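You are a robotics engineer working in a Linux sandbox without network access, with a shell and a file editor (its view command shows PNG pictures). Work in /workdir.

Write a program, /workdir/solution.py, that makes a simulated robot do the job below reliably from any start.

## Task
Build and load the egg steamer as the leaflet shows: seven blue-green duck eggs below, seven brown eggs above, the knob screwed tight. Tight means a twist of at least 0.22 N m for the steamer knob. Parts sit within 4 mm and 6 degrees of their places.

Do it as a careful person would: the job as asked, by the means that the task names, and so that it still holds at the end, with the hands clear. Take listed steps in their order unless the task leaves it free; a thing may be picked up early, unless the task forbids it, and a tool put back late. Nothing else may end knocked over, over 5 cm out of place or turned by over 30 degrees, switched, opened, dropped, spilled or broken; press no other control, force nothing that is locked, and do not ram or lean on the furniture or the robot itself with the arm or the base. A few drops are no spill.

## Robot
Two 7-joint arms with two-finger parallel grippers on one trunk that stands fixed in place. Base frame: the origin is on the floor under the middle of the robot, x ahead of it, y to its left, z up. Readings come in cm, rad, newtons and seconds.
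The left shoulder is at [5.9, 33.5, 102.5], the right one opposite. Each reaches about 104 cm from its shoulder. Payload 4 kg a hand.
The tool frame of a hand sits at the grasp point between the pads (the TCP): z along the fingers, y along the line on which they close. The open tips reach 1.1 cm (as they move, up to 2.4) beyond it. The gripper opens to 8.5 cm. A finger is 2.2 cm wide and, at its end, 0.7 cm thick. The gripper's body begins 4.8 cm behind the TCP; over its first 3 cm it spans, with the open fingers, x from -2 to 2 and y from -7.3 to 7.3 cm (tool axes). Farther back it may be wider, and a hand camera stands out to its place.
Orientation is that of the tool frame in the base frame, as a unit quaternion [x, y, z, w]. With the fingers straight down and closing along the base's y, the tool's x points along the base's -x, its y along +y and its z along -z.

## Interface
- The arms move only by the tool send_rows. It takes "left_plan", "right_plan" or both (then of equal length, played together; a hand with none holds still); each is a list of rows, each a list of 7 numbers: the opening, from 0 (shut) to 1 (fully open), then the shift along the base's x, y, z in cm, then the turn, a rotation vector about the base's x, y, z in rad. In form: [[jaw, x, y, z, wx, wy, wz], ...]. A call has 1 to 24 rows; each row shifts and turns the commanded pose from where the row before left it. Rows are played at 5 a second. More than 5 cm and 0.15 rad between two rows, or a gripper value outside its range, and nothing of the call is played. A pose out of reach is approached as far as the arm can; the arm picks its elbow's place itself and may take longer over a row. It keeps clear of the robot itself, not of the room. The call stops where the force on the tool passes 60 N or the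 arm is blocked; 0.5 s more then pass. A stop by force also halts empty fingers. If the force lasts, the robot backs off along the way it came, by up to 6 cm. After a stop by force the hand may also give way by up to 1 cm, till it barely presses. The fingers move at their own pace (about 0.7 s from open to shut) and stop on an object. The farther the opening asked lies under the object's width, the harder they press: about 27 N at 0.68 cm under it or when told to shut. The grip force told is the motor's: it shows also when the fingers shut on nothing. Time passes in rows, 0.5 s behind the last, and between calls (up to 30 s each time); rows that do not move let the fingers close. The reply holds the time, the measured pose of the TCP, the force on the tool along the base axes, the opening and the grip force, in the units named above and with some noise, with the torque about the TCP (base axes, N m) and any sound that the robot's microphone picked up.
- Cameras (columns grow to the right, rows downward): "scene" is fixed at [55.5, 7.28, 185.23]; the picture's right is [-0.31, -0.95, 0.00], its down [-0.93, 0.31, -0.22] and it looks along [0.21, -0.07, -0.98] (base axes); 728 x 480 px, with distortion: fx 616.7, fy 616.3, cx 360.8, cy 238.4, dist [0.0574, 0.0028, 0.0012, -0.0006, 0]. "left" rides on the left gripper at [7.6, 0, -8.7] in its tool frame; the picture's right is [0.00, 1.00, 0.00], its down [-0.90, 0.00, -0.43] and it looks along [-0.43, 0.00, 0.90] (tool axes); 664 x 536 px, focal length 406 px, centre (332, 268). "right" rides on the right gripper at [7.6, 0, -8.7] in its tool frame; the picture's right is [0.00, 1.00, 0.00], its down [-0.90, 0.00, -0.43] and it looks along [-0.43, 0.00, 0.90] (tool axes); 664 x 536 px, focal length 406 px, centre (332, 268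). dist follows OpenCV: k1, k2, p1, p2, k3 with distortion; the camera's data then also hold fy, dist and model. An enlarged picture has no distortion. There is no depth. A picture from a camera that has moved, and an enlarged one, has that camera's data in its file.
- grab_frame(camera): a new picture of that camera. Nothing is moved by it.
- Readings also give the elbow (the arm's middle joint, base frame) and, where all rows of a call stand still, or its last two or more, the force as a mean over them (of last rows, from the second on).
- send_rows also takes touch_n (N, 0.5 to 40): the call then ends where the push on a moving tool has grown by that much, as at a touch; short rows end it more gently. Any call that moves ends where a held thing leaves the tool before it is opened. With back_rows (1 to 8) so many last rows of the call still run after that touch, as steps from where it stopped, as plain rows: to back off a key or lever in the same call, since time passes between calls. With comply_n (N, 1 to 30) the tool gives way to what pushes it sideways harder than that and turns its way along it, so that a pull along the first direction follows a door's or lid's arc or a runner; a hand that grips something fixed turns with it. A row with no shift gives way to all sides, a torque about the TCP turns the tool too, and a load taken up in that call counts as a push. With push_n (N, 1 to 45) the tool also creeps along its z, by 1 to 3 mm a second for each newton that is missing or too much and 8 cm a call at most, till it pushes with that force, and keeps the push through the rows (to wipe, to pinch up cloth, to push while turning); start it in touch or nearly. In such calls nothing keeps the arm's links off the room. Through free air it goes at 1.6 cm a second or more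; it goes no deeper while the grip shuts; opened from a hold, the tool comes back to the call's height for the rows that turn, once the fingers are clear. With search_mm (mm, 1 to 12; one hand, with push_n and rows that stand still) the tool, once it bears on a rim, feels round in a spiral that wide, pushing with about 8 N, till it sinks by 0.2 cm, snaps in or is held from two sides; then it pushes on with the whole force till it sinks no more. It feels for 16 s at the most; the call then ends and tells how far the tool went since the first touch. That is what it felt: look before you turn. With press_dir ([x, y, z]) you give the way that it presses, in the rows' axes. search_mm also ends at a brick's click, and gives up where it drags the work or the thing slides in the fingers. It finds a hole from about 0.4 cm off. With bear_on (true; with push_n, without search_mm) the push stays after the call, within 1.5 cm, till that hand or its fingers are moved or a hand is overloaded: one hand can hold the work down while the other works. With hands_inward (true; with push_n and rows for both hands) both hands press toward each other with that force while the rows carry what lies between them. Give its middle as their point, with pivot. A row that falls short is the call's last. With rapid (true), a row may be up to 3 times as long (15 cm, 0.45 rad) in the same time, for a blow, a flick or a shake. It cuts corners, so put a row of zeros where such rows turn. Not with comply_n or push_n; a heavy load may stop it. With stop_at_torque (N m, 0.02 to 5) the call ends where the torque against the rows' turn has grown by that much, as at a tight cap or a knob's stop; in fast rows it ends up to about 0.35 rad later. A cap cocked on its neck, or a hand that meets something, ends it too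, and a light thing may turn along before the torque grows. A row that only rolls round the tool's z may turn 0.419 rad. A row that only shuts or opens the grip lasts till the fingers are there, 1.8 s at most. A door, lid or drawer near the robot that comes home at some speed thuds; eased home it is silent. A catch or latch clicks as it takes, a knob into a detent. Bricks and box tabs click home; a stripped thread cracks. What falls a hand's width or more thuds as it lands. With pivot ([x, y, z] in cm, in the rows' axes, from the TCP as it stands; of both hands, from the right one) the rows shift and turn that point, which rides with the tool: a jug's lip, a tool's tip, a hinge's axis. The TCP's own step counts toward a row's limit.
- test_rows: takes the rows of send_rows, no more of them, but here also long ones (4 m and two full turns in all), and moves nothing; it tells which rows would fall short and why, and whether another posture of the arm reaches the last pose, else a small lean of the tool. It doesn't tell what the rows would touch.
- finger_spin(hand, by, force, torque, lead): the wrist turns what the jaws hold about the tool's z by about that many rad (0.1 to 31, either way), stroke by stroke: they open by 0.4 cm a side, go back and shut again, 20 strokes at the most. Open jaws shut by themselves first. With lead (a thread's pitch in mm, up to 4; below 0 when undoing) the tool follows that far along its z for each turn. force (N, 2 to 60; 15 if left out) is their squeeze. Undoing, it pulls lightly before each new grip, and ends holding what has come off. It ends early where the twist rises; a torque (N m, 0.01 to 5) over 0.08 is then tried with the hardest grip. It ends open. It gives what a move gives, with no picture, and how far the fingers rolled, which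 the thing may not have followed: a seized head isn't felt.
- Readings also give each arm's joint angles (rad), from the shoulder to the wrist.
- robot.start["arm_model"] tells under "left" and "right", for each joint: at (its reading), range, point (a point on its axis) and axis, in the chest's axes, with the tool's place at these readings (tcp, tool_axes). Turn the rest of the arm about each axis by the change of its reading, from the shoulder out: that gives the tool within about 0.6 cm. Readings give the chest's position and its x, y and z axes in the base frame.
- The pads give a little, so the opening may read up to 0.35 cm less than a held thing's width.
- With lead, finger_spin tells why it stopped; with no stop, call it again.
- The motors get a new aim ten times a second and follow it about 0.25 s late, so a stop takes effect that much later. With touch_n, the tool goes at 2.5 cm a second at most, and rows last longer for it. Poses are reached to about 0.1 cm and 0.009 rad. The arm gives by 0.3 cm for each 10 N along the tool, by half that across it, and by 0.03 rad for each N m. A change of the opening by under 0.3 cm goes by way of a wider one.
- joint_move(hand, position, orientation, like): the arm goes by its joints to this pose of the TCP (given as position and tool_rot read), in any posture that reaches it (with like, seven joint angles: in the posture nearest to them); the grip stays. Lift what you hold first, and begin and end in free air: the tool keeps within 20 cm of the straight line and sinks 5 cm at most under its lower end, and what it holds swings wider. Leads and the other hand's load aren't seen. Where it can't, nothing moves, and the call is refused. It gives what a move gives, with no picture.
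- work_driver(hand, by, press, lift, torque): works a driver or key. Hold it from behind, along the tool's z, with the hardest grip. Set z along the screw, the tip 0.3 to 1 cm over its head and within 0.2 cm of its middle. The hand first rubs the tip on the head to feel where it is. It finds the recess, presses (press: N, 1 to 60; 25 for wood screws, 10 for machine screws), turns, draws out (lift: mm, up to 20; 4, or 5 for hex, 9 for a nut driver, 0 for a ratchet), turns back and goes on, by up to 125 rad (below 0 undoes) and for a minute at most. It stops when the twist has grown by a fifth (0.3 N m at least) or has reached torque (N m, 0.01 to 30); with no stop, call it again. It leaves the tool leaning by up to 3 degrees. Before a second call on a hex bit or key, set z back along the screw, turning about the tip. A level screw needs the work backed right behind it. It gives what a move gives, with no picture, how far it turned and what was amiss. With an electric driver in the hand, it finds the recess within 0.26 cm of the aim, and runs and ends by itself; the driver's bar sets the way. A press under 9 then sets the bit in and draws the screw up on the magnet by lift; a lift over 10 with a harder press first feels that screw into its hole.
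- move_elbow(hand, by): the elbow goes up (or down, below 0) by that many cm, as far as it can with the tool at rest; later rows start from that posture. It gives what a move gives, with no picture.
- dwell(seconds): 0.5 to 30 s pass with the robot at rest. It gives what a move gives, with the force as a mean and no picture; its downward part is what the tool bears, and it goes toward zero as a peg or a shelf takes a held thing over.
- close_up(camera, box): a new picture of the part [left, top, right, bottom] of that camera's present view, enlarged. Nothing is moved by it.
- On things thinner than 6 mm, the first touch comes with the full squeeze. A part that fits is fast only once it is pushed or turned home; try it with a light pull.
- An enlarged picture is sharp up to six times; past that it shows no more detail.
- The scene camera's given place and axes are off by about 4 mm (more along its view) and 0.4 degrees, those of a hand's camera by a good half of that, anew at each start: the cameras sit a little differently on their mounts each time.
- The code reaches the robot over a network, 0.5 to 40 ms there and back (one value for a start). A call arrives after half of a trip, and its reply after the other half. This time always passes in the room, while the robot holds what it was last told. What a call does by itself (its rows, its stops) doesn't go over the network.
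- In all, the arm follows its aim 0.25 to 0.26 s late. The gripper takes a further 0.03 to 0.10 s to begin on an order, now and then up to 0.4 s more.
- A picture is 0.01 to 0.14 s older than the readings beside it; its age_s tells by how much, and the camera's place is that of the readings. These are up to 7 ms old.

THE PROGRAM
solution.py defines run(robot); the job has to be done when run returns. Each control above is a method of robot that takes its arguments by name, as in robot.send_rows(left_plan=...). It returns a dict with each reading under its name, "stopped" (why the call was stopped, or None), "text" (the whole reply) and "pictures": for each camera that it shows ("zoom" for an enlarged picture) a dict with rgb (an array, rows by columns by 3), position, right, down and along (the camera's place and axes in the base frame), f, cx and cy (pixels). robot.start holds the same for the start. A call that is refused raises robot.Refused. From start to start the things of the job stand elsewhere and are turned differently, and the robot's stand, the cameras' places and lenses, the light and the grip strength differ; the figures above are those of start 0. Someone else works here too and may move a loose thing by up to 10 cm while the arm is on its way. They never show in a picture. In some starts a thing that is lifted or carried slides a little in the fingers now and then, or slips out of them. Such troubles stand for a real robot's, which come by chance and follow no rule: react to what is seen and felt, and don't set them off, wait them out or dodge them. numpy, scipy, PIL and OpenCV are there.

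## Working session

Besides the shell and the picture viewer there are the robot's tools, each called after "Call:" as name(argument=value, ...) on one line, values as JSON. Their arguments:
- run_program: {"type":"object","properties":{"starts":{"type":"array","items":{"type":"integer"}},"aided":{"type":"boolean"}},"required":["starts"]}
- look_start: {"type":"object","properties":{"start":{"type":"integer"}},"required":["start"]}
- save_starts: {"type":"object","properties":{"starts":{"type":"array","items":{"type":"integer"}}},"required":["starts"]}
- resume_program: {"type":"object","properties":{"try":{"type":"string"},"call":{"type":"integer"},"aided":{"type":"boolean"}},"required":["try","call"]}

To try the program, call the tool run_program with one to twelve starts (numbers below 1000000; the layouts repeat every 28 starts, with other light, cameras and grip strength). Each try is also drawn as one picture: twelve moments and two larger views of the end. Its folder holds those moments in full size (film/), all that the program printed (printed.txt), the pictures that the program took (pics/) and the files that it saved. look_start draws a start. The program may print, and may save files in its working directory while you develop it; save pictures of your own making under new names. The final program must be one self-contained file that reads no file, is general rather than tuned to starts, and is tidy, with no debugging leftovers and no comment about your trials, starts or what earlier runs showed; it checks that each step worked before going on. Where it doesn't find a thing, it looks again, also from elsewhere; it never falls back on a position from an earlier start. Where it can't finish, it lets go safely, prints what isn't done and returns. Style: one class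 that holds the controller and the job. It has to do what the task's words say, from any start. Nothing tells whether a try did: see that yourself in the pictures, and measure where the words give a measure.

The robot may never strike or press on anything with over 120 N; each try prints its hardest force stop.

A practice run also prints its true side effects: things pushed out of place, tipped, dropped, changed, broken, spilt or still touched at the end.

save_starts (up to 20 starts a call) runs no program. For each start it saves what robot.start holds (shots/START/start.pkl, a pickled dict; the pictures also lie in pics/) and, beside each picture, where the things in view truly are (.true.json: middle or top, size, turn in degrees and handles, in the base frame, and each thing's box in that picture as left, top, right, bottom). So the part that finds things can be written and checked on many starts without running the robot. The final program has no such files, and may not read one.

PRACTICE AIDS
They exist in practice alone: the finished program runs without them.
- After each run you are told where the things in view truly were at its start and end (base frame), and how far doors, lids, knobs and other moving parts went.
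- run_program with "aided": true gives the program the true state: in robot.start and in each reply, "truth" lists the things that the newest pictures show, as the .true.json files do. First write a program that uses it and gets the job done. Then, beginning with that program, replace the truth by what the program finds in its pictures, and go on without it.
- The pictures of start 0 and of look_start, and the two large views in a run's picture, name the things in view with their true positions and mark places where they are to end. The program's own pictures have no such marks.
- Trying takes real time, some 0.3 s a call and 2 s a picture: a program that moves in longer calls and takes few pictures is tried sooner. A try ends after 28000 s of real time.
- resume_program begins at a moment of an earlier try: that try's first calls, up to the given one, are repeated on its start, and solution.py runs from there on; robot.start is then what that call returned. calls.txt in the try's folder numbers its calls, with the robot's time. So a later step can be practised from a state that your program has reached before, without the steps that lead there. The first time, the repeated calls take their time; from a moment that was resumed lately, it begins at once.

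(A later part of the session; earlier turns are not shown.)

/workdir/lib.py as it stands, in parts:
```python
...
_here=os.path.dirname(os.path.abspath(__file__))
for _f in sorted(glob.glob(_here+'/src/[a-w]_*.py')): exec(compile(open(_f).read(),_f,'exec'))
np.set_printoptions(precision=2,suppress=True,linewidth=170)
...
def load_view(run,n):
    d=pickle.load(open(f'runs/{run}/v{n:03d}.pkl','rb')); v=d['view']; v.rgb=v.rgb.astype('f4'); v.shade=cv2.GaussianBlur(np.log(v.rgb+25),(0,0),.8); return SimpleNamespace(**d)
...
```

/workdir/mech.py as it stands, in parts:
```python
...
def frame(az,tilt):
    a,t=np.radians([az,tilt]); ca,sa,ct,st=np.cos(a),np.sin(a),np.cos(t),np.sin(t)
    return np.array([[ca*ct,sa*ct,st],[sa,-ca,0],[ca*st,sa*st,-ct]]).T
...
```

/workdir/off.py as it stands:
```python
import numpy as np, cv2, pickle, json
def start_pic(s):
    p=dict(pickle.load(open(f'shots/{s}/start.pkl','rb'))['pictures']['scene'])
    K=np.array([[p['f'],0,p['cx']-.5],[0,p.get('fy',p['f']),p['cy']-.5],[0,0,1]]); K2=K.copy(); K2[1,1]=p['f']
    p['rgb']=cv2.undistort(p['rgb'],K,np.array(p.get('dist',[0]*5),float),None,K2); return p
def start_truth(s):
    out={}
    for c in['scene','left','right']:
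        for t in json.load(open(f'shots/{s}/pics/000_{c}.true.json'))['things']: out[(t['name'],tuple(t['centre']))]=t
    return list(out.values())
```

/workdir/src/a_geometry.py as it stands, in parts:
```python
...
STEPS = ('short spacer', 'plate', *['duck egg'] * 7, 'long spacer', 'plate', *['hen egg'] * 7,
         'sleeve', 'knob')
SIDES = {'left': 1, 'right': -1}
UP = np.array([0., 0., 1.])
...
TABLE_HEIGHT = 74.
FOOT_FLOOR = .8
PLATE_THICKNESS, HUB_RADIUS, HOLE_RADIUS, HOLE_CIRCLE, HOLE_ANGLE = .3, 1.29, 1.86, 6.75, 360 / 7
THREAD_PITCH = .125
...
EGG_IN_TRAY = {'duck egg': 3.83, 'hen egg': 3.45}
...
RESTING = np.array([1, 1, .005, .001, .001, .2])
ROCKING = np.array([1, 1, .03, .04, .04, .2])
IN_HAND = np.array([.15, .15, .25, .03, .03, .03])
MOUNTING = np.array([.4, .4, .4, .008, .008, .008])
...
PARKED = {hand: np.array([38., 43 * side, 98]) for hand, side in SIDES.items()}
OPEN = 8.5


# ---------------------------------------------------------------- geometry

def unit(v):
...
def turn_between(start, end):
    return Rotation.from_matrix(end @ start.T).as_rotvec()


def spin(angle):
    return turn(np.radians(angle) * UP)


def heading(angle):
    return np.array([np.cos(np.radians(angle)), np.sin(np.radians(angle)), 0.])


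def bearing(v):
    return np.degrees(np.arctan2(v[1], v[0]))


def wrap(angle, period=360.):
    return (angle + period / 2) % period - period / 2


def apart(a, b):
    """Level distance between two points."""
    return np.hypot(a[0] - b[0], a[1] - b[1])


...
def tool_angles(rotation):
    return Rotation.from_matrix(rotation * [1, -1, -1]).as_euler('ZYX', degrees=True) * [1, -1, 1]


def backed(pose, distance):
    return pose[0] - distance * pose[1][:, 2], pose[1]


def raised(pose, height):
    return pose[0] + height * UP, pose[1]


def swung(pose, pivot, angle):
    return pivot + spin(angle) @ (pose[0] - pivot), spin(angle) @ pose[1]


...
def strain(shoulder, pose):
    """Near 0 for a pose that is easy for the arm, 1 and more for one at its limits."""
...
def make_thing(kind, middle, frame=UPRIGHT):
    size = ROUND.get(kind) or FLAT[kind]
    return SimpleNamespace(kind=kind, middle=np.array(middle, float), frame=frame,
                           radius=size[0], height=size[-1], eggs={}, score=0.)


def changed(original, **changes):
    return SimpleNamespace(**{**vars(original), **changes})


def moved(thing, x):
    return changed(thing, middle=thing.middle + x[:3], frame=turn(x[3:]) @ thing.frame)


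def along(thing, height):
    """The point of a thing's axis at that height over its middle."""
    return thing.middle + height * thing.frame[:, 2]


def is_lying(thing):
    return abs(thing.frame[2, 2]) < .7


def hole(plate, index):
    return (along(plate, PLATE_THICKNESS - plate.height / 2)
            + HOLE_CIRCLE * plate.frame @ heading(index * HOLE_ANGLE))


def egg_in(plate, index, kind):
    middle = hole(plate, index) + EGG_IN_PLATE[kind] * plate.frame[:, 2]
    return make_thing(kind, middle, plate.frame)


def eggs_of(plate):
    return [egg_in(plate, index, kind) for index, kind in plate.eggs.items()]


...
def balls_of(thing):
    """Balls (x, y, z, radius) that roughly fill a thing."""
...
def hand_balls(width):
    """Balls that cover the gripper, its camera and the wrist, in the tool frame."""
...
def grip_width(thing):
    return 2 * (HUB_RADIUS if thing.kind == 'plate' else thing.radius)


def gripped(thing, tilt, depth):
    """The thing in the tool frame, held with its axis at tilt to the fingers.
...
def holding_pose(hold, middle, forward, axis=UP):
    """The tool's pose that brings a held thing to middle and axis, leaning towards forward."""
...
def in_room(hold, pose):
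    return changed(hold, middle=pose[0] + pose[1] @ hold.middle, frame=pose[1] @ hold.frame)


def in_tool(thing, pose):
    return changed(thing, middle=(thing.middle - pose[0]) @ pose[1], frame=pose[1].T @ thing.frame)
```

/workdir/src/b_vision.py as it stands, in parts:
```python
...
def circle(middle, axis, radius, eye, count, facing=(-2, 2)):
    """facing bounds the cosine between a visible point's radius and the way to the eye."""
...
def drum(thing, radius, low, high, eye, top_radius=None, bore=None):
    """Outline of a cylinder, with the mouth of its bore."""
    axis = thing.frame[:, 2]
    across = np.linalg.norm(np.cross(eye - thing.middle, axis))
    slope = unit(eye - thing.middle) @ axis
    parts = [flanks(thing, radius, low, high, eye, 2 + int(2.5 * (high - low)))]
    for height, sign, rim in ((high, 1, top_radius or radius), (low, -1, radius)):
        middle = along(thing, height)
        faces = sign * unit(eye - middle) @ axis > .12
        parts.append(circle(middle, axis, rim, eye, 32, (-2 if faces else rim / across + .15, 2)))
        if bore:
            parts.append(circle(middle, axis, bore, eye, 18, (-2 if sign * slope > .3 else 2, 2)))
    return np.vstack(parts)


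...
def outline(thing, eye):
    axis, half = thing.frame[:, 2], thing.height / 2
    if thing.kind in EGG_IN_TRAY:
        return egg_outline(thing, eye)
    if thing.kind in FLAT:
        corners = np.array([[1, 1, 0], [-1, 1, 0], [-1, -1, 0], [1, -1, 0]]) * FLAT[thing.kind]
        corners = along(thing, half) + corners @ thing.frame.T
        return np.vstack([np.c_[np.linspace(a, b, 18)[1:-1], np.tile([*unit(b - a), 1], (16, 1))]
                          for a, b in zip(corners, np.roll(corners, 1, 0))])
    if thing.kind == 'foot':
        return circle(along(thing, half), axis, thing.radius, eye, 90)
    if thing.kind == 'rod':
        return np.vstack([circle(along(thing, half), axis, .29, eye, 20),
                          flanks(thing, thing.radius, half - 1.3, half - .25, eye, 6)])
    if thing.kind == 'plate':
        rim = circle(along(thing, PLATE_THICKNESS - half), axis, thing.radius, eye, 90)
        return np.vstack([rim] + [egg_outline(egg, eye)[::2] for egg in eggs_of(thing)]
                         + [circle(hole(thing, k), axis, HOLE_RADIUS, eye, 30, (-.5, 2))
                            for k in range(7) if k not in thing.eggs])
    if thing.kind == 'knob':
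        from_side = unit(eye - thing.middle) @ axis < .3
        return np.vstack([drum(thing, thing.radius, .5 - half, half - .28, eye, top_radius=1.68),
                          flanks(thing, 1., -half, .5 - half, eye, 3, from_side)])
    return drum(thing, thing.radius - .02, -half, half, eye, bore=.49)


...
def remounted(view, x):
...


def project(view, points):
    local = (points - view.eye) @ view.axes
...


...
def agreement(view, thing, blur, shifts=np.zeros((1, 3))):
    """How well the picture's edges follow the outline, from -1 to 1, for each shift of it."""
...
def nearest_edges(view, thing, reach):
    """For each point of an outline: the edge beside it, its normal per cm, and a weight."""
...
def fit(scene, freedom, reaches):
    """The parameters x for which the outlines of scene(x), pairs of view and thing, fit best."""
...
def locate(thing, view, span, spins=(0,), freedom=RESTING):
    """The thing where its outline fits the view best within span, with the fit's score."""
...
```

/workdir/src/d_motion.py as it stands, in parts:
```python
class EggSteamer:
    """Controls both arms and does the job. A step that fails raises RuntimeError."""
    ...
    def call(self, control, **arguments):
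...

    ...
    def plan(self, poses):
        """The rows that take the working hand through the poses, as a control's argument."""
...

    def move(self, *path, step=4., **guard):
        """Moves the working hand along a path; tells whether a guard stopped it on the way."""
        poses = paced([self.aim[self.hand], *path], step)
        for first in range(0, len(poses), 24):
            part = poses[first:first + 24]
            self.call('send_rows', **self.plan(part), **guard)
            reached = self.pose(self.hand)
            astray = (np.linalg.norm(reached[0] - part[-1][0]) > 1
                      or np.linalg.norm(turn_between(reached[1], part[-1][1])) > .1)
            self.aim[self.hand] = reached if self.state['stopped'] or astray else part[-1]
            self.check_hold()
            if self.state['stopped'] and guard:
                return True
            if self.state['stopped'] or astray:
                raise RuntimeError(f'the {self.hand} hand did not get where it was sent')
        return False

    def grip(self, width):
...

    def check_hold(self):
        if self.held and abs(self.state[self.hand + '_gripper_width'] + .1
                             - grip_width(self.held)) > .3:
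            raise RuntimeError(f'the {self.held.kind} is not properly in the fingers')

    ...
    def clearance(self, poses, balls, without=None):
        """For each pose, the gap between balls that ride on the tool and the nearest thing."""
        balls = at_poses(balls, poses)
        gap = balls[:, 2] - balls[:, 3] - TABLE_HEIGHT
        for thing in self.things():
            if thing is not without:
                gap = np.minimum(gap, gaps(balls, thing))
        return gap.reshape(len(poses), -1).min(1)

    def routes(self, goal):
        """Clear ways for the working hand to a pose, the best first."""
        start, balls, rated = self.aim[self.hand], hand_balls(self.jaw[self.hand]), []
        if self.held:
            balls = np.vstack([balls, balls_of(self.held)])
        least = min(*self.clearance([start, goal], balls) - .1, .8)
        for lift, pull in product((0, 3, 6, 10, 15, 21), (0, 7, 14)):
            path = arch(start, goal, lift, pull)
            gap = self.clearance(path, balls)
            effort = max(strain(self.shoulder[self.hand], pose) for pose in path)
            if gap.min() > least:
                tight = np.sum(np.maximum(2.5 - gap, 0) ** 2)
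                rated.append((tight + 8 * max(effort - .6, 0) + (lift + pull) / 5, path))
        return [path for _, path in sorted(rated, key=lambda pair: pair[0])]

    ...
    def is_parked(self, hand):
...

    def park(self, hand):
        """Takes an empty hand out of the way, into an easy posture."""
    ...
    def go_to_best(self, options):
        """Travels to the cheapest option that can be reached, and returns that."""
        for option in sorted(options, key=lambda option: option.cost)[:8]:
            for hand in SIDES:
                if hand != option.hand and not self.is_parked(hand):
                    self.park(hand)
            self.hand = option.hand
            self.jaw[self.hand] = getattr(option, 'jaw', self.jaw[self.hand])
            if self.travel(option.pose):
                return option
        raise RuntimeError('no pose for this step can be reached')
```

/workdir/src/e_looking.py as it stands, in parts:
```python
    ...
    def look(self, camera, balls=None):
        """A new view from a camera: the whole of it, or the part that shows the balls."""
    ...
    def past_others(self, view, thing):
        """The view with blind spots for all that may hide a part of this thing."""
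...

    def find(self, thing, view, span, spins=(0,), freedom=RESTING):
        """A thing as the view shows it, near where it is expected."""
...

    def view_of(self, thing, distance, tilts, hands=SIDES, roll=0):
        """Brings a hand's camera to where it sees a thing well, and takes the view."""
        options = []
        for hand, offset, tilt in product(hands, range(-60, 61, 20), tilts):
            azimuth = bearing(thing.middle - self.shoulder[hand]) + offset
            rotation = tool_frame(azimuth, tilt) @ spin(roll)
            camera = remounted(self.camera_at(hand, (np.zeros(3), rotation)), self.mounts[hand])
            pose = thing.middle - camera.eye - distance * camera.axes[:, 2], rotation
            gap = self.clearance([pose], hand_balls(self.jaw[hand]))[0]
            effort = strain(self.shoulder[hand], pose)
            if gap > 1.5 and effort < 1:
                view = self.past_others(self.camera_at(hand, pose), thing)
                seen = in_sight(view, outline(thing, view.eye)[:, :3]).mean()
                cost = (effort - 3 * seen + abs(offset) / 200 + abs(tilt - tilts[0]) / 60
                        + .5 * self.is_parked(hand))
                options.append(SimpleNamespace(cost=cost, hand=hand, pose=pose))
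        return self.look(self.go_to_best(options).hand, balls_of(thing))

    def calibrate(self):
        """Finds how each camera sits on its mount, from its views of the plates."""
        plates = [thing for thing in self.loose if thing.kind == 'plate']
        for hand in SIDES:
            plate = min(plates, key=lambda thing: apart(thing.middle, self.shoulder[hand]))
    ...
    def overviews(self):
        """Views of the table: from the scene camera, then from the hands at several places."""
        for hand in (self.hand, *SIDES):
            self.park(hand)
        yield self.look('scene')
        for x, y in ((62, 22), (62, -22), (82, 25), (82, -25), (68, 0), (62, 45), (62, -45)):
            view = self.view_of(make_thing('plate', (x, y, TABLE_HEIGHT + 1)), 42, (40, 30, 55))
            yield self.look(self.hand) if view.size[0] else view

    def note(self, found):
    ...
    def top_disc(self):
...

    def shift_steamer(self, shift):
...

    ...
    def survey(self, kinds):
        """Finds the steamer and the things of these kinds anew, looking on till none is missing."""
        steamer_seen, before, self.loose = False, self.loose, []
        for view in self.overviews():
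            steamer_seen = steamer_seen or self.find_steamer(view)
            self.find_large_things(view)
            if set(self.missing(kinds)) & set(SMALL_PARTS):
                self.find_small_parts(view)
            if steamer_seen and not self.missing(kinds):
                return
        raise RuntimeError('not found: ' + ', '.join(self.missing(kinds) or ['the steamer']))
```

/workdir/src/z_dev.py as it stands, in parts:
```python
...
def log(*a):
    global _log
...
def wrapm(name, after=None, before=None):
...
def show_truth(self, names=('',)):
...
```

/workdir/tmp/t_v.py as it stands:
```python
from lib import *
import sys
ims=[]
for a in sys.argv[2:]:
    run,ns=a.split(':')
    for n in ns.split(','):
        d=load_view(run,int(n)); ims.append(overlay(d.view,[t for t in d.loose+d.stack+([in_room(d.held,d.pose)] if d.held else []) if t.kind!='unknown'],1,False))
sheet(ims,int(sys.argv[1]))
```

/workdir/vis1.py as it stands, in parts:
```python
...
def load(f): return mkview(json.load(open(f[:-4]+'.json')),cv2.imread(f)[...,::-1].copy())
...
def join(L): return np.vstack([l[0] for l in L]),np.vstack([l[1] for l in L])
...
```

View /workdir/tmp/m1.png

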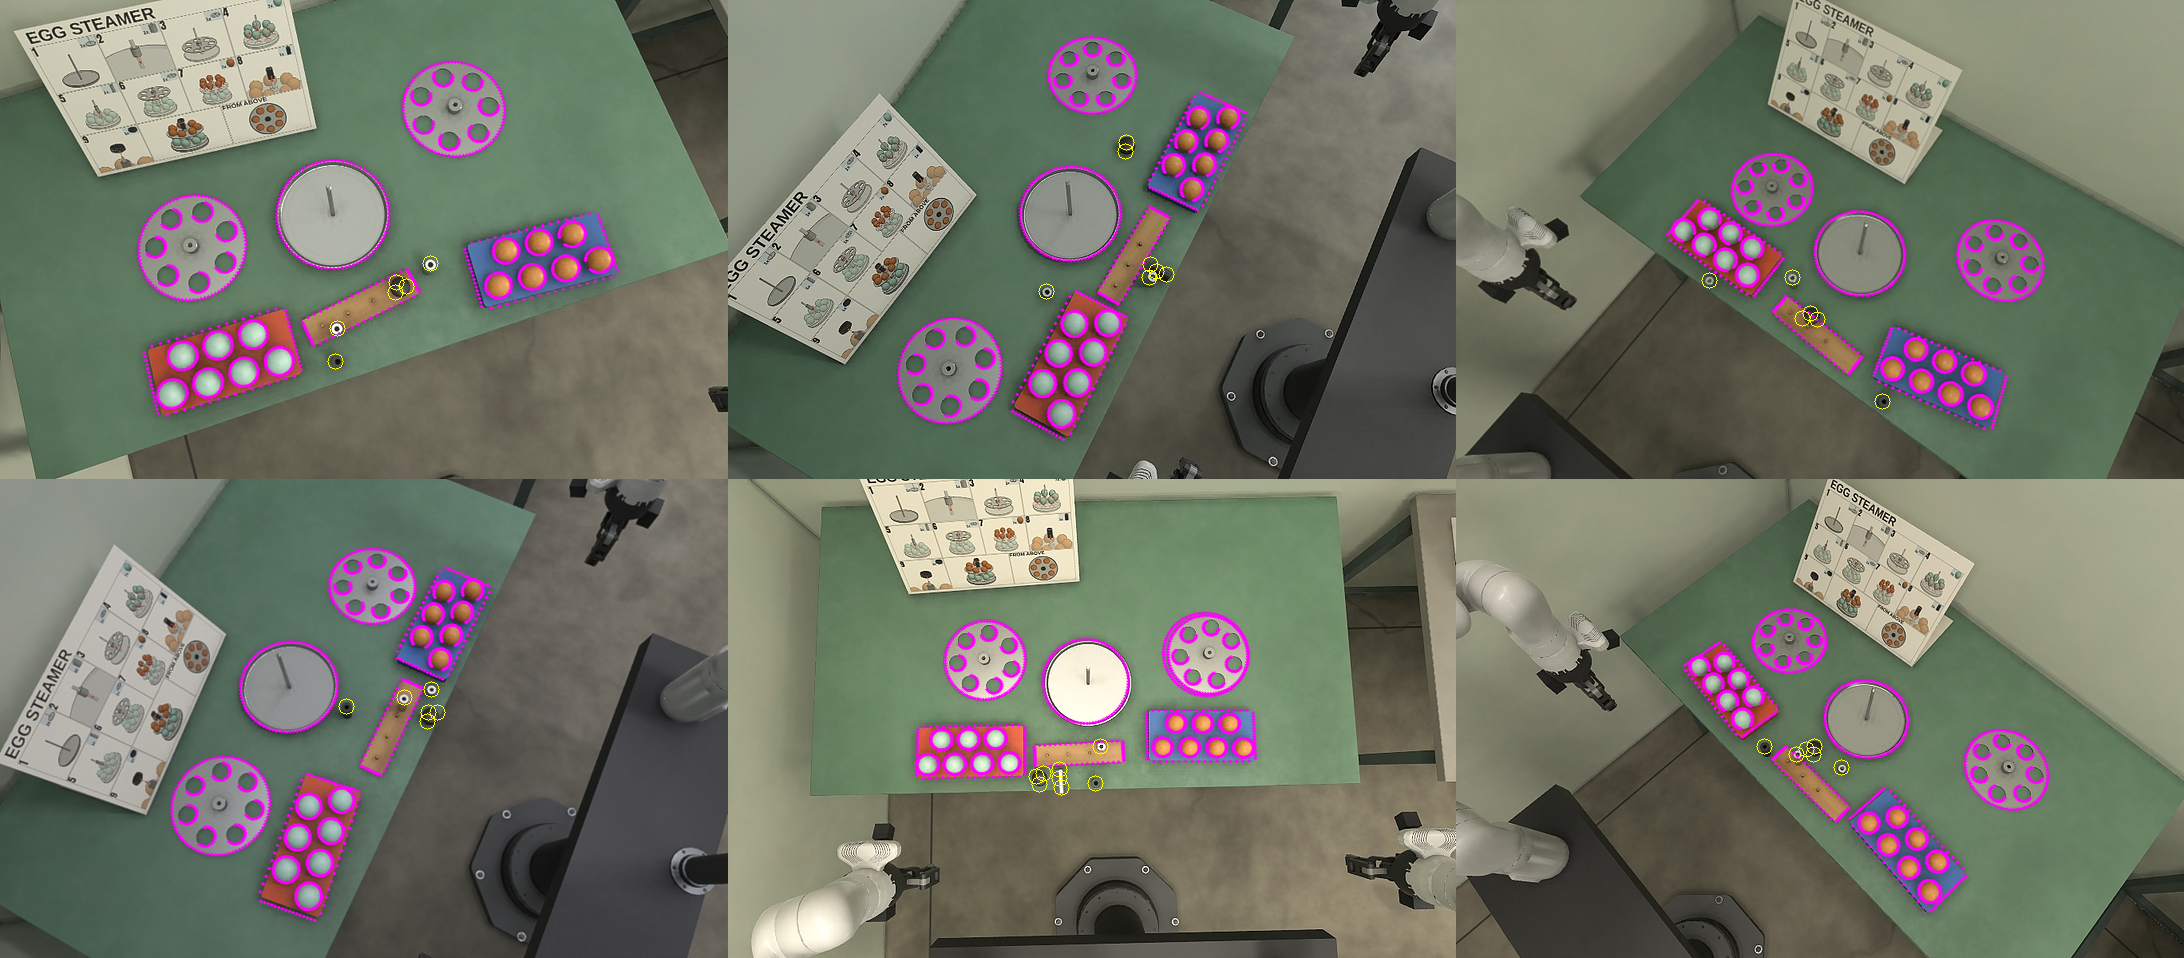

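```bash
cd /workdir; python3 - <<'EOF'
s=open('lib.py').read()
s=s.replace("for _f in sorted(glob.glob(_here+'/src/[a-w]_*.py')): exec(compile(open(_f).read(),_f,'exec'))","open(_here+'/tmp/all.py','w').write(''.join(open(_f).read() for _f in sorted(glob.glob(_here+'/src/[a-w]_*.py')))); exec(compile(open(_here+'/tmp/all.py').read(),_here+'/tmp/all.py','exec'))")
open('lib.py','w').write(s)
EOF
./py tmp/t_v.py 3 014_start11:2,3,4 014_start1:5,6,7; tail -3 runs/014_start8/log.txt | cut -c1-200; grep find runs/014_start{1,8}/log.txt
```

```text
    raise RuntimeError(f'the {thing.kind} is not where it was expected')
RuntimeError: the plate is not where it was expected

runs/014_start1/log.txt:    find plate score 0.97 at [81.1  41.66 75.  ] d [0.28 0.43 0.  ] turn [ 0.03 -0.02  0.12]
runs/014_start1/log.txt:    rough = self.find(plate, views[1], 2.5, (-3, 0, 3))
runs/014_start1/log.txt:  File "solution.py", line 842, in find
runs/014_start8/log.txt:    find plate score 0.95 at [79.6  21.68 75.  ] d [0.94 0.32 0.  ] turn [-0.   -0.04 -0.12]
runs/014_start8/log.txt:    rough = self.find(plate, views[1], 2.5, (-3, 0, 3))
runs/014_start8/log.txt:  File "solution.py", line 842, in find
```

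View /workdir/tmp/m1.png

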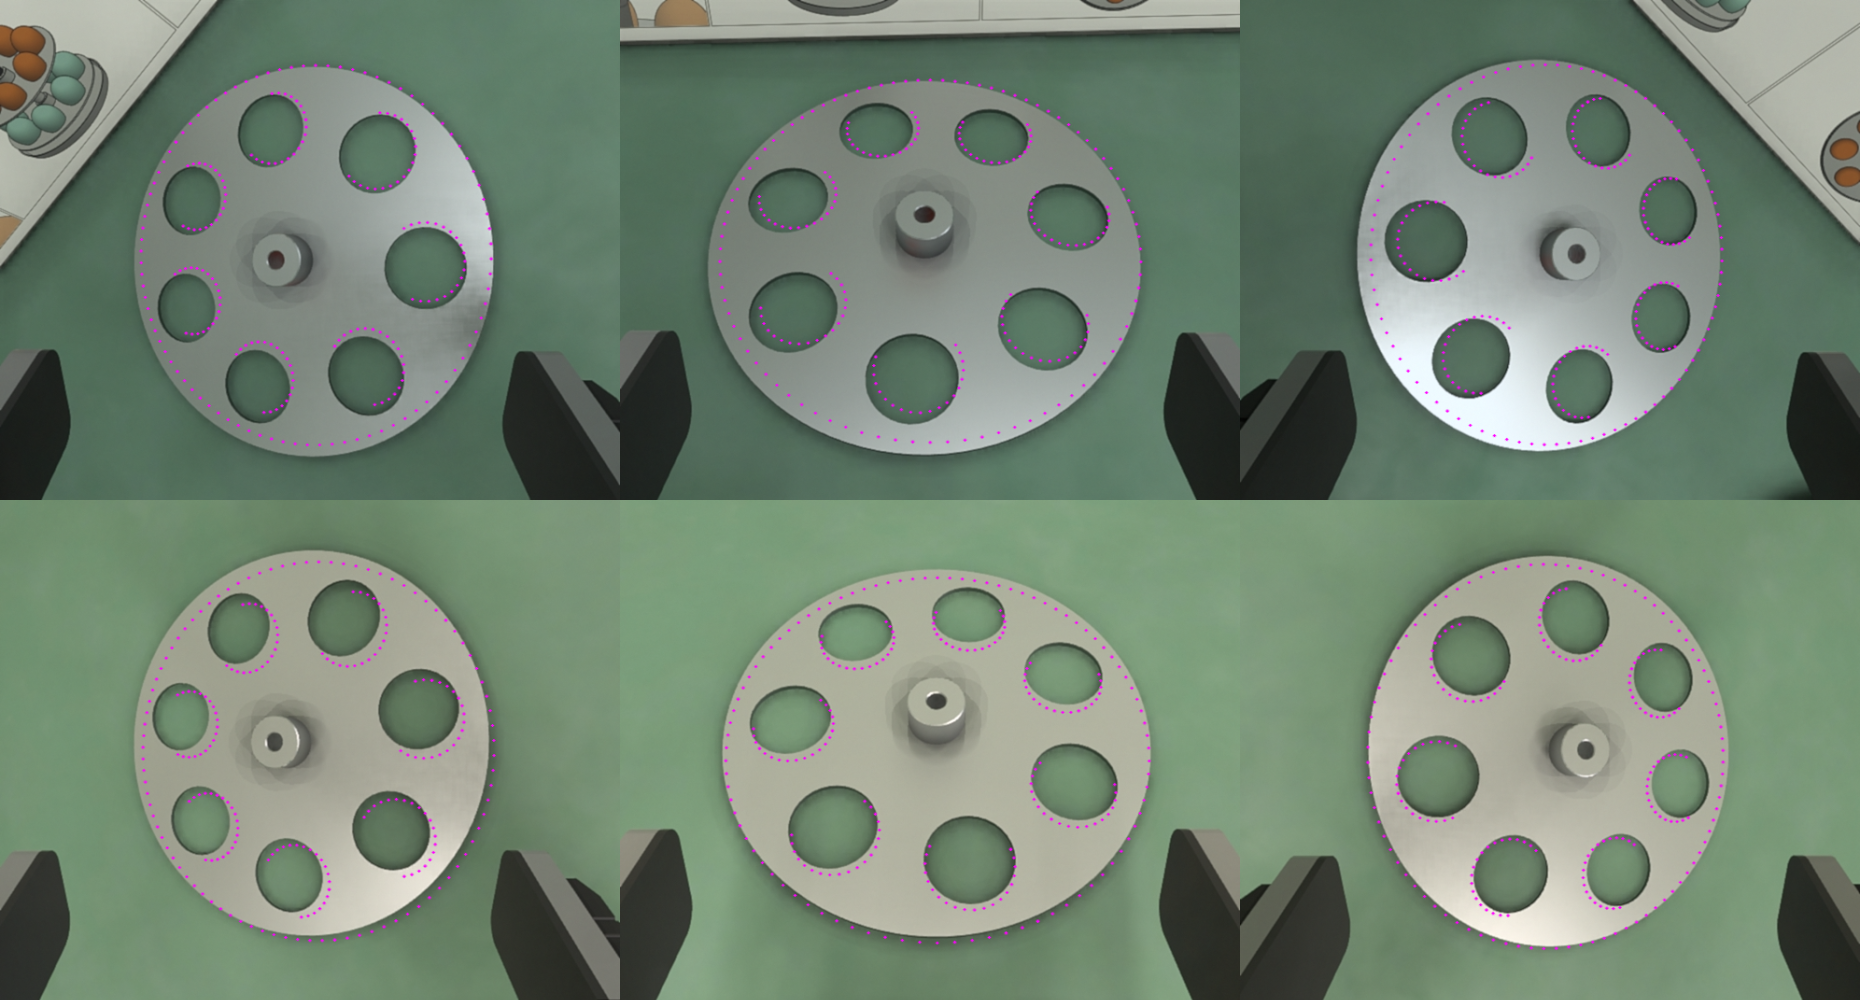

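```bash
cd /workdir; cat > tmp/t_cal.py <<'EOF'
from lib import *
np.set_printoptions(precision=3)
T={1:(81.1,41.5),4:(82.7,33.7),8:(79.6,21.7),11:(87.2,28.7)}
for s,ns in[(1,(2,3,4)),(1,(5,6,7)),(4,(2,3,4)),(4,(5,6,7)),(8,(2,3,4)),(8,(5,6,7)),(11,(2,3,4))]:
    D=[load_view(f'014_start{s}',n) for n in ns]; views=[d.view for d in D]
    plate=min([t for t in D[0].loose if t.kind=='plate'],key=lambda t:apart(t.middle,D[0].balls.mean(0)))
    t0=time.time()
    rough=locate(plate,views[1],2.5,(-3,0,3))
    x=fit(lambda x:[(remounted(v,x[:6]),moved(rough,x[6:])) for v in views],np.r_[MOUNTING,RESTING],[.9,.6,.4,.25,.15,.1,.1])
    p=moved(rough,x[6:]); res=[]
    for v in views:
        v=remounted(v,x[:6]); e,n,w=nearest_edges(v,p,.1); r=((project(v,outline(p,v.eye)[:,:3])-e)*n).sum(1); ok=w>.3*w.max()
        res+=[np.median(r[:90][ok[:90]]),np.median(r[90:][ok[90:]]),r[ok].std()]
    print(s,p.middle,T[s] if ns[0]==2 else '',x[:3],np.degrees(x[3:6]),np.array([agreement(remounted(v,x[:6]),p,.05)[0] for v in views]),np.array(res),round(time.time()-t0,1))
EOF
./py tmp/t_cal.py
```

```text
1 [80.965 41.47  75.   ] (81.1, 41.5) [ 0.023  0.135 -0.042] [-0.004  0.292  0.01 ] [0.979 0.974 0.979] [-0.007  0.005  0.011 -0.005  0.011  0.013 -0.002  0.004  0.009] 1.0
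1 [ 87.476 -28.844  75.   ]  [ 0.221 -0.074  0.634] [-0.055 -0.059  0.156] [0.976 0.969 0.977] [-0.009 -0.001  0.008 -0.004  0.012  0.015  0.     0.003  0.008] 0.9
4 [82.57  33.747 74.996] (82.7, 33.7) [ 0.079  0.079 -0.184] [-0.24   0.159 -0.012] [0.976 0.939 0.979] [ 0.001  0.002  0.014 -0.019  0.038  0.044 -0.004  0.012  0.015] 0.7
4 [ 82.846 -20.228  75.   ]  [-0.125  0.121  0.088] [0.147 0.15  0.083] [0.977 0.941 0.972] [ 0.003 -0.002  0.015 -0.01   0.027  0.035 -0.013  0.016  0.017] 0.7
8 [79.58  21.663 74.999] (79.6, 21.7) [-0.057  0.011  0.096] [-0.112  0.161  0.228] [0.974 0.962 0.981] [-0.01   0.008  0.016 -0.022  0.03   0.028 -0.005  0.006  0.013] 0.7
8 [ 96.948 -34.036  75.002]  [0.103 0.255 0.443] [-0.099  0.204  0.072] [0.977 0.966 0.976] [-0.006  0.009  0.011 -0.006  0.007  0.013  0.002  0.009  0.008] 0.7
11 [87.189 28.673 74.999] (87.2, 28.7) [-0.082  0.083  0.793] [ 0.291  0.321 -0.006] [0.973 0.962 0.982] [ 0.005 -0.001  0.012 -0.02   0.023  0.029 -0.002  0.006  0.012] 0.7
```

```bash
cd /workdir; cat > ed.py <<'EOF'
def edit(f,*pairs):
    s=open('/workdir/src/'+f).read()
    for a,b in zip(pairs[::2],pairs[1::2]):
        assert s.count(a)==1,(s.count(a),a)
        s=s.replace(a,b)
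    open('/workdir/src/'+f,'w').write(s)
EOF
./py - <<'EOF'
from ed import edit
edit('b_vision.py','''        rim = circle(along(thing, PLATE_THICKNESS - half), axis, thing.radius, eye, 90)
''','''        across = np.linalg.norm(np.cross(eye - thing.middle, axis))
        rim = circle(along(thing, PLATE_THICKNESS - half), axis, thing.radius, eye, 90,
                     (-2, .25 + thing.radius / across))
''','eye, 30, (-.5, 2))','eye, 30, (-.3, 2))')
edit('e_looking.py','rough = self.find(plate, views[1], 2.5, (-3, 0, 3))','rough = locate(plate, views[1], 2.5, (-3, 0, 3))',
"gap = self.clearance([pose], hand_balls(self.jaw[hand]))[0]","gap = self.clearance([pose], hand_balls(self.jaw[hand])).min()",
'''            view = self.view_of(make_thing('plate', (x, y, TABLE_HEIGHT + 1)), 42, (40, 30, 55))
            yield self.look(self.hand) if view.size[0] else view
''','''            self.face(make_thing('plate', (x, y, TABLE_HEIGHT + 1)), 42, (40, 30, 55))
            yield self.look(self.hand)
''',
'''    def view_of(self, thing, distance, tilts, hands=SIDES, roll=0):
        """Brings a hand's camera to where it sees a thing well, and takes the view."""
''','''    def face(self, thing, distance, tilts, hands=SIDES, roll=0):
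        """Brings a hand's camera to where it sees a thing well."""
''',
'''        return self.look(self.go_to_best(options).hand, balls_of(thing))
''','''        self.go_to_best(options)

    def view_of(self, thing, *placing):
        self.face(thing, *placing)
        return self.look(self.hand, balls_of(thing))
''',
"steamer_seen, before, self.loose = False, self.loose, []","steamer_seen, self.loose = False, []")
edit('d_motion.py','''        """For each pose, the gap between balls that ride on the tool and the nearest thing."""''',
'''        """For each pose and each ball that rides on the tool, the gap to the nearest thing."""''',
"        return gap.reshape(len(poses), -1).min(1)\n",'''        return gap.reshape(len(poses), -1)

    def rating(self, hand, poses, jaw, without=None):
        """The cost of working through these poses; infinite if they are too tight or too far."""
        effort = max(strain(self.shoulder[hand], pose) for pose in poses)
        if effort > 1:
            return np.inf
        gap = self.clearance(poses, hand_balls(jaw), without)
        crowding = np.exp(-gap.min(0).clip(0) / .3).sum() + 4 * np.exp(-gap.min() / .15)
        return effort + crowding if gap.min() > .05 else np.inf
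''',
"least = min(*self.clearance([start, goal], balls) - .1, .8)","least = min(self.clearance([start, goal], balls).min() - .1, .8)",
"gap = self.clearance(path, balls)\n","gap = self.clearance(path, balls).min(1)\n",
'''        for option in sorted(options, key=lambda option: option.cost)[:8]:
''','''        options = [option for option in options if option.cost < np.inf]
        for option in sorted(options, key=lambda option: option.cost)[:8]:
''')
edit('a_geometry.py',"OPEN = 8.5\n","OPEN = 8.5\nHOVER = 6.\n",
"""# ---------------------------------------------------------------- geometry
""","""# For each kind: the angles between the fingers and its axis that suit it, the best first; how
# far the pads may reach past its axis; and how far under its width the jaws are told to shut.
GRIPS = {'short spacer': ((52, 60, 68), (1.2, .8), .8), 'long spacer': ((52, 60, 42, 68), (1.2, .8), .8),
         'sleeve': ((52, 60, 42, 68, 30), (1.2, .8), .8), 'plate': ((52,), (1.4,), .8),
         'knob': ((45, 55, 32), (1.7, 1.2), 1.), 'duck egg': ((35,), (1.5, 1.25, 1.), .5),
         'hen egg': ((35,), (1.6, 1.25), .5)}


# ---------------------------------------------------------------- geometry
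""",
'''def is_lying(''','''def bottom(thing):
    return along(thing, -thing.height / 2)[2]


def top(thing):
    return along(thing, thing.height / 2)[2]


def flipped(thing):
    return changed(thing, frame=thing.frame * [1, -1, -1])


def is_lying(''')
EOF
cat > src/f_job.py <<'EOF'
    # ------------------------------------------------------------ handling

    def grasps(self, thing, hands, tilts, depths):
        """Ways to grip a thing with its axis at one of these tilts to the fingers."""
        options = []
        spares = (.9,) if thing.kind in EGG_IN_TRAY else (1.6, .9)
        for hand, tilt, depth, spare in product(hands, tilts, depths, spares):
            if is_lying(thing):
                hold = gripped(thing, tilt, min(depth, thing.radius - .15))
                ends = [thing] if thing.kind in EGG_IN_TRAY else [thing, flipped(thing)]
                ways = [(end, -UP) for end in ends]
            else:
                hold = gripped(thing, tilt, depth)
                natural = bearing(thing.middle - self.shoulder[hand])
                ways = [(thing, heading(natural + offset)) for offset in range(-72, 73, 12)]
            for seen_as, forward in ways:
                pose = holding_pose(hold, thing.middle, forward, seen_as.frame[:, 2])
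                poses = [backed(pose, back) for back in (0, 1.5, 3.5, HOVER)] + [raised(pose, 4)]
                jaw = grip_width(thing) + spare
                cost = (self.rating(hand, poses, jaw, thing) + .3 * tilts.index(tilt)
                        - 1.5 * depth - .5 * spare + .2 * self.is_parked(hand))
                options.append(SimpleNamespace(
                    cost=cost, hand=hand, jaw=jaw, pose=backed(pose, HOVER), thing=thing,
                    seen_as=seen_as, hold=hold, forward=forward))
        return options

    def pick(self, options):
        """Takes up a thing by the best of these grasps, after a last look at it."""
        grasp = self.go_to_best(options)
        view = self.look(self.hand, balls_of(grasp.thing))
        thing = self.find(grasp.seen_as, view, 1.2, (0, -4, 4))
        pose = holding_pose(grasp.hold, thing.middle, grasp.forward, thing.frame[:, 2])
        self.move(backed(pose, HOVER - 1.5), pose, step=.5, touch_n=4)
        if np.linalg.norm(self.pose(self.hand)[0] - pose[0]) > .4:
            raise RuntimeError(f'the fingers met something on their way to the {thing.kind}')
        self.grip(grip_width(thing) - GRIPS[thing.kind][2])
        self.loose = [other for other in self.loose if other is not grasp.thing]
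        self.held, self.source = in_tool(thing, self.pose(self.hand)), pose
        self.held.middle[1] = 0
        self.check_hold()
        self.move(raised(pose, 3), step=1.5)

    def in_hand(self):
        return in_room(self.held, self.pose(self.hand))

    def review_hold(self, view):
        """Takes from a view how the held thing really sits in the fingers."""
        thing = self.in_hand()
        found = locate(thing, self.past_others(view, thing), .5, freedom=IN_HAND)
        if found.score > .55:
            self.held = in_tool(found, self.pose(self.hand))

    def lower(self, height, step, force):
        """Lowers the held thing's bottom to that height; tells whether it touched before."""
        pose = self.aim[self.hand]
        drop = bottom(in_room(self.held, pose)) - height
        return drop > 0 and self.move(raised(pose, -drop), step=step, touch_n=force)

    def let_go(self, spare):
        """Opens the fingers by spare, draws back and returns the thing as it was left."""
        thing, self.held = self.in_hand(), None
        self.grip(grip_width(thing) + spare)
        pose = self.aim[self.hand]
        self.move(backed(pose, 3), raised(backed(pose, HOVER), 1.5), step=2.5)
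        return thing

    def put_down(self, pose):
        """Sets the held thing down where it rests with the tool at that pose."""
        self.go_to_best([SimpleNamespace(cost=0, hand=self.hand, pose=raised(pose, 3))])
        self.move(raised(pose, .5), raised(pose, -.1), step=.3, touch_n=3)
        self.loose.append(self.let_go(.9))

    # ------------------------------------------------------------ the job

    def start_on_rod(self, seat, depth, turns):
        """Gets the held part's bore over the rod's tip and that deep onto it."""
        rod, jaw = self.stack[1], grip_width(self.held)
        for _ in range(3):
            tip = along(rod, rod.height / 2 + self.held.height / 2)
            options = []
            for offset in turns:
                forward = heading(bearing(tip - self.shoulder[self.hand]) + offset)
                pose = holding_pose(self.held, tip, forward)
                way = [raised(pose, z) for z in np.linspace(1.2, seat - top(rod), 8)]
                beside = pose[0] + 1.2 * UP - (self.held.radius + 2.2) * forward, pose[1]
                options.append(SimpleNamespace(
                    cost=self.rating(self.hand, way, jaw + 1.4, rod) + abs(offset - turns[0]) / 60,
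                    hand=self.hand, pose=beside, forward=forward))
            forward = self.go_to_best(options).forward
            view = self.look(self.hand, np.vstack([balls_of(self.in_hand()), balls_of(rod)[-1:]]))
            self.shift_steamer(self.find(rod, view, 1.2).middle - rod.middle)
            self.review_hold(view)
            pose = holding_pose(self.held, along(rod, rod.height / 2 + self.held.height / 2), forward)
            self.move(raised(pose, 1.1), raised(pose, .6), step=2.5)
            if self.lower(top(rod) - 1.4, .3, 2.5):
                self.call('send_rows', **self.plan([self.aim[self.hand]] * 3), push_n=4,
                          search_mm=3, press_dir=[0, 0, -1])
                self.aim[self.hand] = self.pose(self.hand)
            if bottom(self.in_hand()) < top(rod) - depth:
                return
            self.move(raised(self.aim[self.hand], 2.5), step=1.5)
        raise RuntimeError(f'the {self.held.kind} does not go onto the rod')

    def seat_height(self):
        return TABLE_HEIGHT + FOOT_FLOOR + sum(part.height for part in self.stack[2:])

    def take_part(self, kind):
        parts = [thing for thing in self.loose if thing.kind == kind]
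        if kind == 'plate':
            parts = [max(parts, key=lambda plate: plate.middle[1])]
        self.pick([grasp for part in parts for grasp in self.grasps(part, SIDES, *GRIPS[kind][:2])])

    def thread(self, kind):
        """Slides a spacer, plate or sleeve down the rod onto what is there."""
        seat = self.seat_height()
        self.take_part(kind)
        self.start_on_rod(seat, .6, (0, -15, 15, -30, 30))
        for _ in range(5):
            if not self.lower(seat + .45, .5, 4):
                break
            self.call('send_rows', **self.plan([self.aim[self.hand]] * 4), comply_n=1.5)
            self.aim[self.hand] = self.pose(self.hand)
        self.lower(seat - .6, .15, 2.5)
        if abs(bottom(self.in_hand()) - seat) > .45:
            raise RuntimeError(f'the {kind} does not reach its seat')
        part = self.let_go(1.4)
        middle = *self.stack[1].middle[:2], seat + part.height / 2
        self.stack.append(make_thing(kind, middle, spin(bearing(part.frame[:, 0]))))

    def review_plate(self, plate, view):
        found = self.find(plate, view, .8, (0, -3, 3, -6, 6, -10, 10), ROCKING)
        self.shift_steamer(found.middle - plate.middle)
        plate.frame = found.frame

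    def load_egg(self, kind):
        """Stands an egg in the near hole of the top plate and turns the next hole near with it."""
        plate, lower_plate = self.top_disc(), self.stack[3]
        eggs = [thing for thing in self.loose if thing.kind == kind]
        if not plate.eggs:
            plate.loader = 'left' if eggs[0].middle[1] > plate.middle[1] else 'right'
        hand, last = plate.loader, len(plate.eggs) == 6
        if last and plate is not lower_plate:
            near = min(eggs_of(lower_plate), key=lambda egg: apart(egg.middle, self.shoulder[hand]))
            self.face(near, 26, (78, 70), [hand])
            self.review_plate(lower_plate, self.look(hand, balls_of(lower_plate)))
        tilts, depths, _ = GRIPS[kind]
        self.pick([grasp for egg in eggs
                   for grasp in self.grasps(egg, [hand], tilts, depths[-1:] if last else depths)])

        home = bearing(plate.middle - self.shoulder[hand]) - 10 * SIDES[hand]

        def inward(index):
            return bearing(plate.middle - hole(plate, index))

        def seated(offset):
            egg = egg_in(plate, index, kind)
            return holding_pose(self.held, egg.middle, heading(inward(index) + offset),
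                                egg.frame[:, 2])

        index = min(set(range(7)) - set(plate.eggs), key=lambda k: abs(wrap(inward(k) - home)))
        options = []
        for offset in range(-25, 26, 5):
            pose = seated(offset)
            cost = self.rating(hand, [pose, backed(pose, 2), raised(pose, 3)], grip_width(self.held) + .5)
            options.append(SimpleNamespace(
                cost=cost + abs(offset + 15 * SIDES[hand]) / 100, hand=hand, offset=offset,
                pose=(pose[0] + 6.5 * UP - 5 * heading(inward(index)), pose[1])))
        offset = self.go_to_best(options).offset
        view = self.look(hand)
        self.review_plate(plate, view)
        self.review_hold(view)
        pose = seated(offset)
        self.move(raised(pose, 5.5), raised(pose, 3), step=2.5)
        if self.move(raised(pose, .45), step=.5, touch_n=4):
            raise RuntimeError(f'the {kind} does not go into its hole')
        if not last:
            angle = wrap(home - inward(index)) + SIDES[hand] * HOLE_ANGLE
        else:
            angle = wrap(bearing(lower_plate.frame[:, 0]) - bearing(plate.frame[:, 0]), HOLE_ANGLE)
        if abs(angle) > 1:
            if self.move(*[swung(raised(pose, .45), plate.middle, share * angle)
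                           for share in np.linspace(0, 1, 9)[1:]], step=2, touch_n=7):
                angle = wrap(bearing(plate.middle - self.in_hand().middle) - inward(index))
            plate.frame = spin(angle) @ plate.frame
        self.lower(bottom(egg_in(plate, index, kind)) - .05, .15, 3)
        plate.eggs[index] = kind
        self.let_go(.5)

    def screw_knob(self):
        """Starts the knob on the rod, runs it down stroke by stroke and tightens it."""
        seat = self.seat_height()
        self.take_part('knob')
        self.start_on_rod(seat, .45, (35, 20, 0))
        knob = make_thing('knob', self.in_hand().middle)
        natural = bearing(knob.middle - self.shoulder[self.hand])
        hold = gripped(knob, 50, 1.9)
        hold.middle += .5 * hold.frame[:, 2]

        def arc(held, start, end):
            return [holding_pose(held, knob.middle, heading(natural + angle))
                    for angle in np.linspace(start, end, 13)[1:]]

        def angle_now():
            return tool_angles(self.aim[self.hand][1])[0] - natural

        def regrip(angle):
            self.held = None
            self.grip(grip_width(knob) + .9)
            self.move(*arc(hold, angle_now(), angle))
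            self.grip(0)
            self.held = hold
            self.check_hold()

        reach = next(angle for angle in range(50, 0, -5)
                     if strain(self.shoulder[self.hand], arc(hold, 0, angle)[-1]) < .8)
        for _ in range(3600 // (2 * reach)):
            start = angle_now()
            firm = self.move(*arc(self.held, start, -reach), stop_at_torque=.15)
            knob.middle[2] = max(knob.middle[2] - THREAD_PITCH * (start - angle_now()) / 360,
                                 seat + knob.height / 2)
            if firm and bottom(knob) < seat + .35:
                break
            regrip(reach)
        for torque in (.34, .29, .25):
            regrip(20)
            if self.move(*arc(hold, 20, -20), step=.4, stop_at_torque=torque):
                self.stack.append(self.let_go(1.4))
                return
        raise RuntimeError('the knob does not get tight')

    def make_safe(self):
        """After a step has failed: sets down what is still held and lifts the hand clear."""
        hand = self.hand
        self.aim[hand] = self.pose(hand)
        if self.held and self.state[hand + '_gripper_width'] > grip_width(self.held) - .35:
            rod, thing = self.stack[1], self.in_hand()
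            if apart(thing.middle, rod.middle) < 1.5:
                self.move(raised(self.aim[hand], max(top(rod) + 1.5 - bottom(thing), 0)), step=1)
            elif apart(self.aim[hand][0], self.source[0]) > 1:
                self.move(raised(self.aim[hand], 4), step=1.5)
            self.put_down(self.source)
        self.held = None
        self.grip(self.state[hand + '_gripper_width'] + .8)
        self.move(backed(self.aim[hand], 4), step=1.5)

    def do_job(self):
        failures, calibrated, surveyed = 0, False, False
        while self.to_do and failures < 4:
            kind = self.to_do[0]
            try:
                if not calibrated:
                    self.survey(['plate'])
                    self.calibrate()
                    calibrated = True
                if not surveyed:
                    self.survey(set(self.to_do))
                    surveyed = True
                if kind in EGG_IN_TRAY:
                    self.load_egg(kind)
                elif kind == 'knob':
                    self.screw_knob()
                else:
                    self.thread(kind)
                self.to_do.pop(0)
                failures = 0
            except (RuntimeError, self.robot.Refused) as trouble:
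                print(f'At the {kind}: {trouble}.')
                failures, surveyed = failures + 1, False
                self.make_safe()
        for hand in (self.hand, *SIDES):
            self.park(hand)
        print('Not done: ' + ', '.join(self.to_do) if self.to_do else 'The steamer is built.')


def run(robot):
    EggSteamer(robot).do_job()
EOF
cat >> src/z_dev.py <<'EOF'
def _review(self, r, view):
    log(f'    hold {self.held.kind} {self._h0.middle} -> d {self.held.middle - self._h0.middle} turn {np.degrees(turn_between(self._h0.frame, self.held.frame))}')
wrapm('review_hold', _review, lambda self, view: setattr(self, '_h0', self.held))
def _best(self, o, options):
    if hasattr(o, 'hold'): log(f"    grasp {o.thing.kind} {o.hand} cost {o.cost:.2f} jaw {o.jaw:.1f} hold {o.hold.middle} tilt {np.degrees(np.arccos(-o.hold.frame[2,2])):.0f} of {sum(p.cost < np.inf for p in options)}")
    if hasattr(o, 'offset'): log(f"    offset {o.offset} cost {o.cost:.2f}")
wrapm('go_to_best', _best)
def _step(self, *a): log(f"STEP {self.to_do[0]} {len(STEPS) - len(self.to_do)} t={self.state['t']} wall={time.time() - T0:.0f}")
def _after(self, r, *a):
    if 'truth' in self.robot.start and (self.to_do[1:2] != self.to_do[:1]):
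        self.call('grab_frame', camera='scene'); show_truth(self)
for _n in ('thread', 'load_egg', 'screw_knob'): wrapm(_n, _after, _step)
def _safe(self):
    import traceback
    log('TROUBLE', traceback.format_exc())
    if STOP_AT_TROUBLE: raise SystemExit
wrapm('make_safe', None, _safe)
T0 = time.time()
STOP_AT_TROUBLE = False
EOF
cat > mk <<'EOF'
#!/bin/bash
cd /workdir; cat src/[a-w]_*.py src/z_dev.py "$@" > solution.py; python3 -c "import solution"; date
EOF
chmod +x mk; ./mk
cat > tmp/t_plan.py <<'EOF'
from lib import *
class R: pass
def job_from(run,n,s):
    d=load_view(run,n); r=R(); r.start=pickle.load(open(f'shots/{s}/start.pkl','rb')); j=EggSteamer(r); j.loose=[t for t in d.loose if t.kind!='unknown']; j.stack=d.stack; return j,d
if __name__=='__main__':
    j,d=job_from('014_start4',13,4)
    for t in j.loose:
        if t.kind in GRIPS:
            t0=time.time(); o=sorted(j.grasps(t,SIDES if t.kind not in EGG_IN_TRAY else ['left' if t.middle[1]>0 else 'right'],*GRIPS[t.kind][:2]),key=lambda o:o.cost); b=o[0]
            print(t.kind,t.middle,sum(p.cost<np.inf for p in o),len(o),b.hand,round(b.cost,2),tool_angles(b.pose[1]),b.hold.middle,round(b.jaw,1),round(time.time()-t0,1))
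EOF
./py tmp/t_plan.py
```

```text
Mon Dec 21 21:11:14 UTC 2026
plate [82.57 33.74 75.  ] 22 52 left -2.59 [ 0.22 52.    0.  ] [-0.77  0.    2.03] 4.2 0.3
plate [ 82.84 -20.22  75.  ] 32 52 right -2.58 [21.83 52.   -0.  ] [-0.77  0.    2.03] 4.2 0.3
duck egg [63.17 36.62 77.83] 0 39 left inf [-68.84  35.     0.  ] [-0.17  0.    1.29] 5.6 0.5
duck egg [63.19 42.84 77.83] 0 39 left inf [-62.72  35.     0.  ] [-0.17  0.    1.29] 5.6 0.5
duck egg [63.23 30.46 77.83] 0 39 left inf [-74.97  35.     0.  ] [-0.17  0.    1.29] 5.6 0.5
duck egg [57.64 27.31 77.83] 14 39 left -1.56 [53.27 35.    0.  ] [-0.17  0.    1.29] 5.6 0.5
duck egg [57.6  33.48 77.83] 0 39 left inf [-71.96  35.     0.  ] [-0.17  0.    1.29] 5.6 0.5
duck egg [57.57 39.74 77.83] 0 39 left inf [-65.08  35.     0.  ] [-0.17  0.    1.29] 5.6 0.5
duck egg [57.6  45.86 77.83] 12 39 left -1.52 [-46.55  35.     0.  ] [-0.17  0.    1.29] 5.6 0.4
hen egg [ 59.88 -26.38  77.45] 18 26 right -1.92 [43.55 35.   -0.  ] [-0.49  0.    1.63] 5.2 0.4
hen egg [ 60.07 -20.22  77.45] 10 26 right 1.33 [61.83 35.   -0.  ] [-0.49  0.    1.63] 5.2 0.4
hen egg [ 60.26 -14.02  77.45] 10 26 right 1.22 [55.79 35.   -0.  ] [-0.49  0.    1.63] 5.2 0.2
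hen egg [ 65.71 -17.25  77.45] 5 26 right 1.53 [63.26 35.   -0.  ] [-0.49  0.    1.63] 5.2 0.2
hen egg [60.42 -7.87 77.45] 16 26 right -1.67 [-46.73  35.    -0.  ] [-0.49  0.    1.63] 5.2 0.2
hen egg [ 65.54 -23.47  77.45] 12 26 right 1.3 [57.59 35.   -0.  ] [-0.49  0.    1.63] 5.2 0.3
hen egg [ 65.88 -11.09  77.45] 9 26 right 2.09 [-51.44  35.    -0.  ] [-0.49  0.    1.63] 5.2 0.3
knob [53.8  20.76 75.15] 119 312 right -1.69 [36.69 45.   -0.  ] [-0.57  0.    1.52] 5.1 2.6
short spacer [60.83  6.2  75.9 ] 126 312 right -1.44 [59.97 52.    0.  ] [-0.34  0.    1.98] 3.5 2.9
long spacer [52.9  15.89 74.94] 16 64 left -0.22 [-177.68  -38.      0.  ] [-0.76  0.    2.84] 3.5 0.2
```

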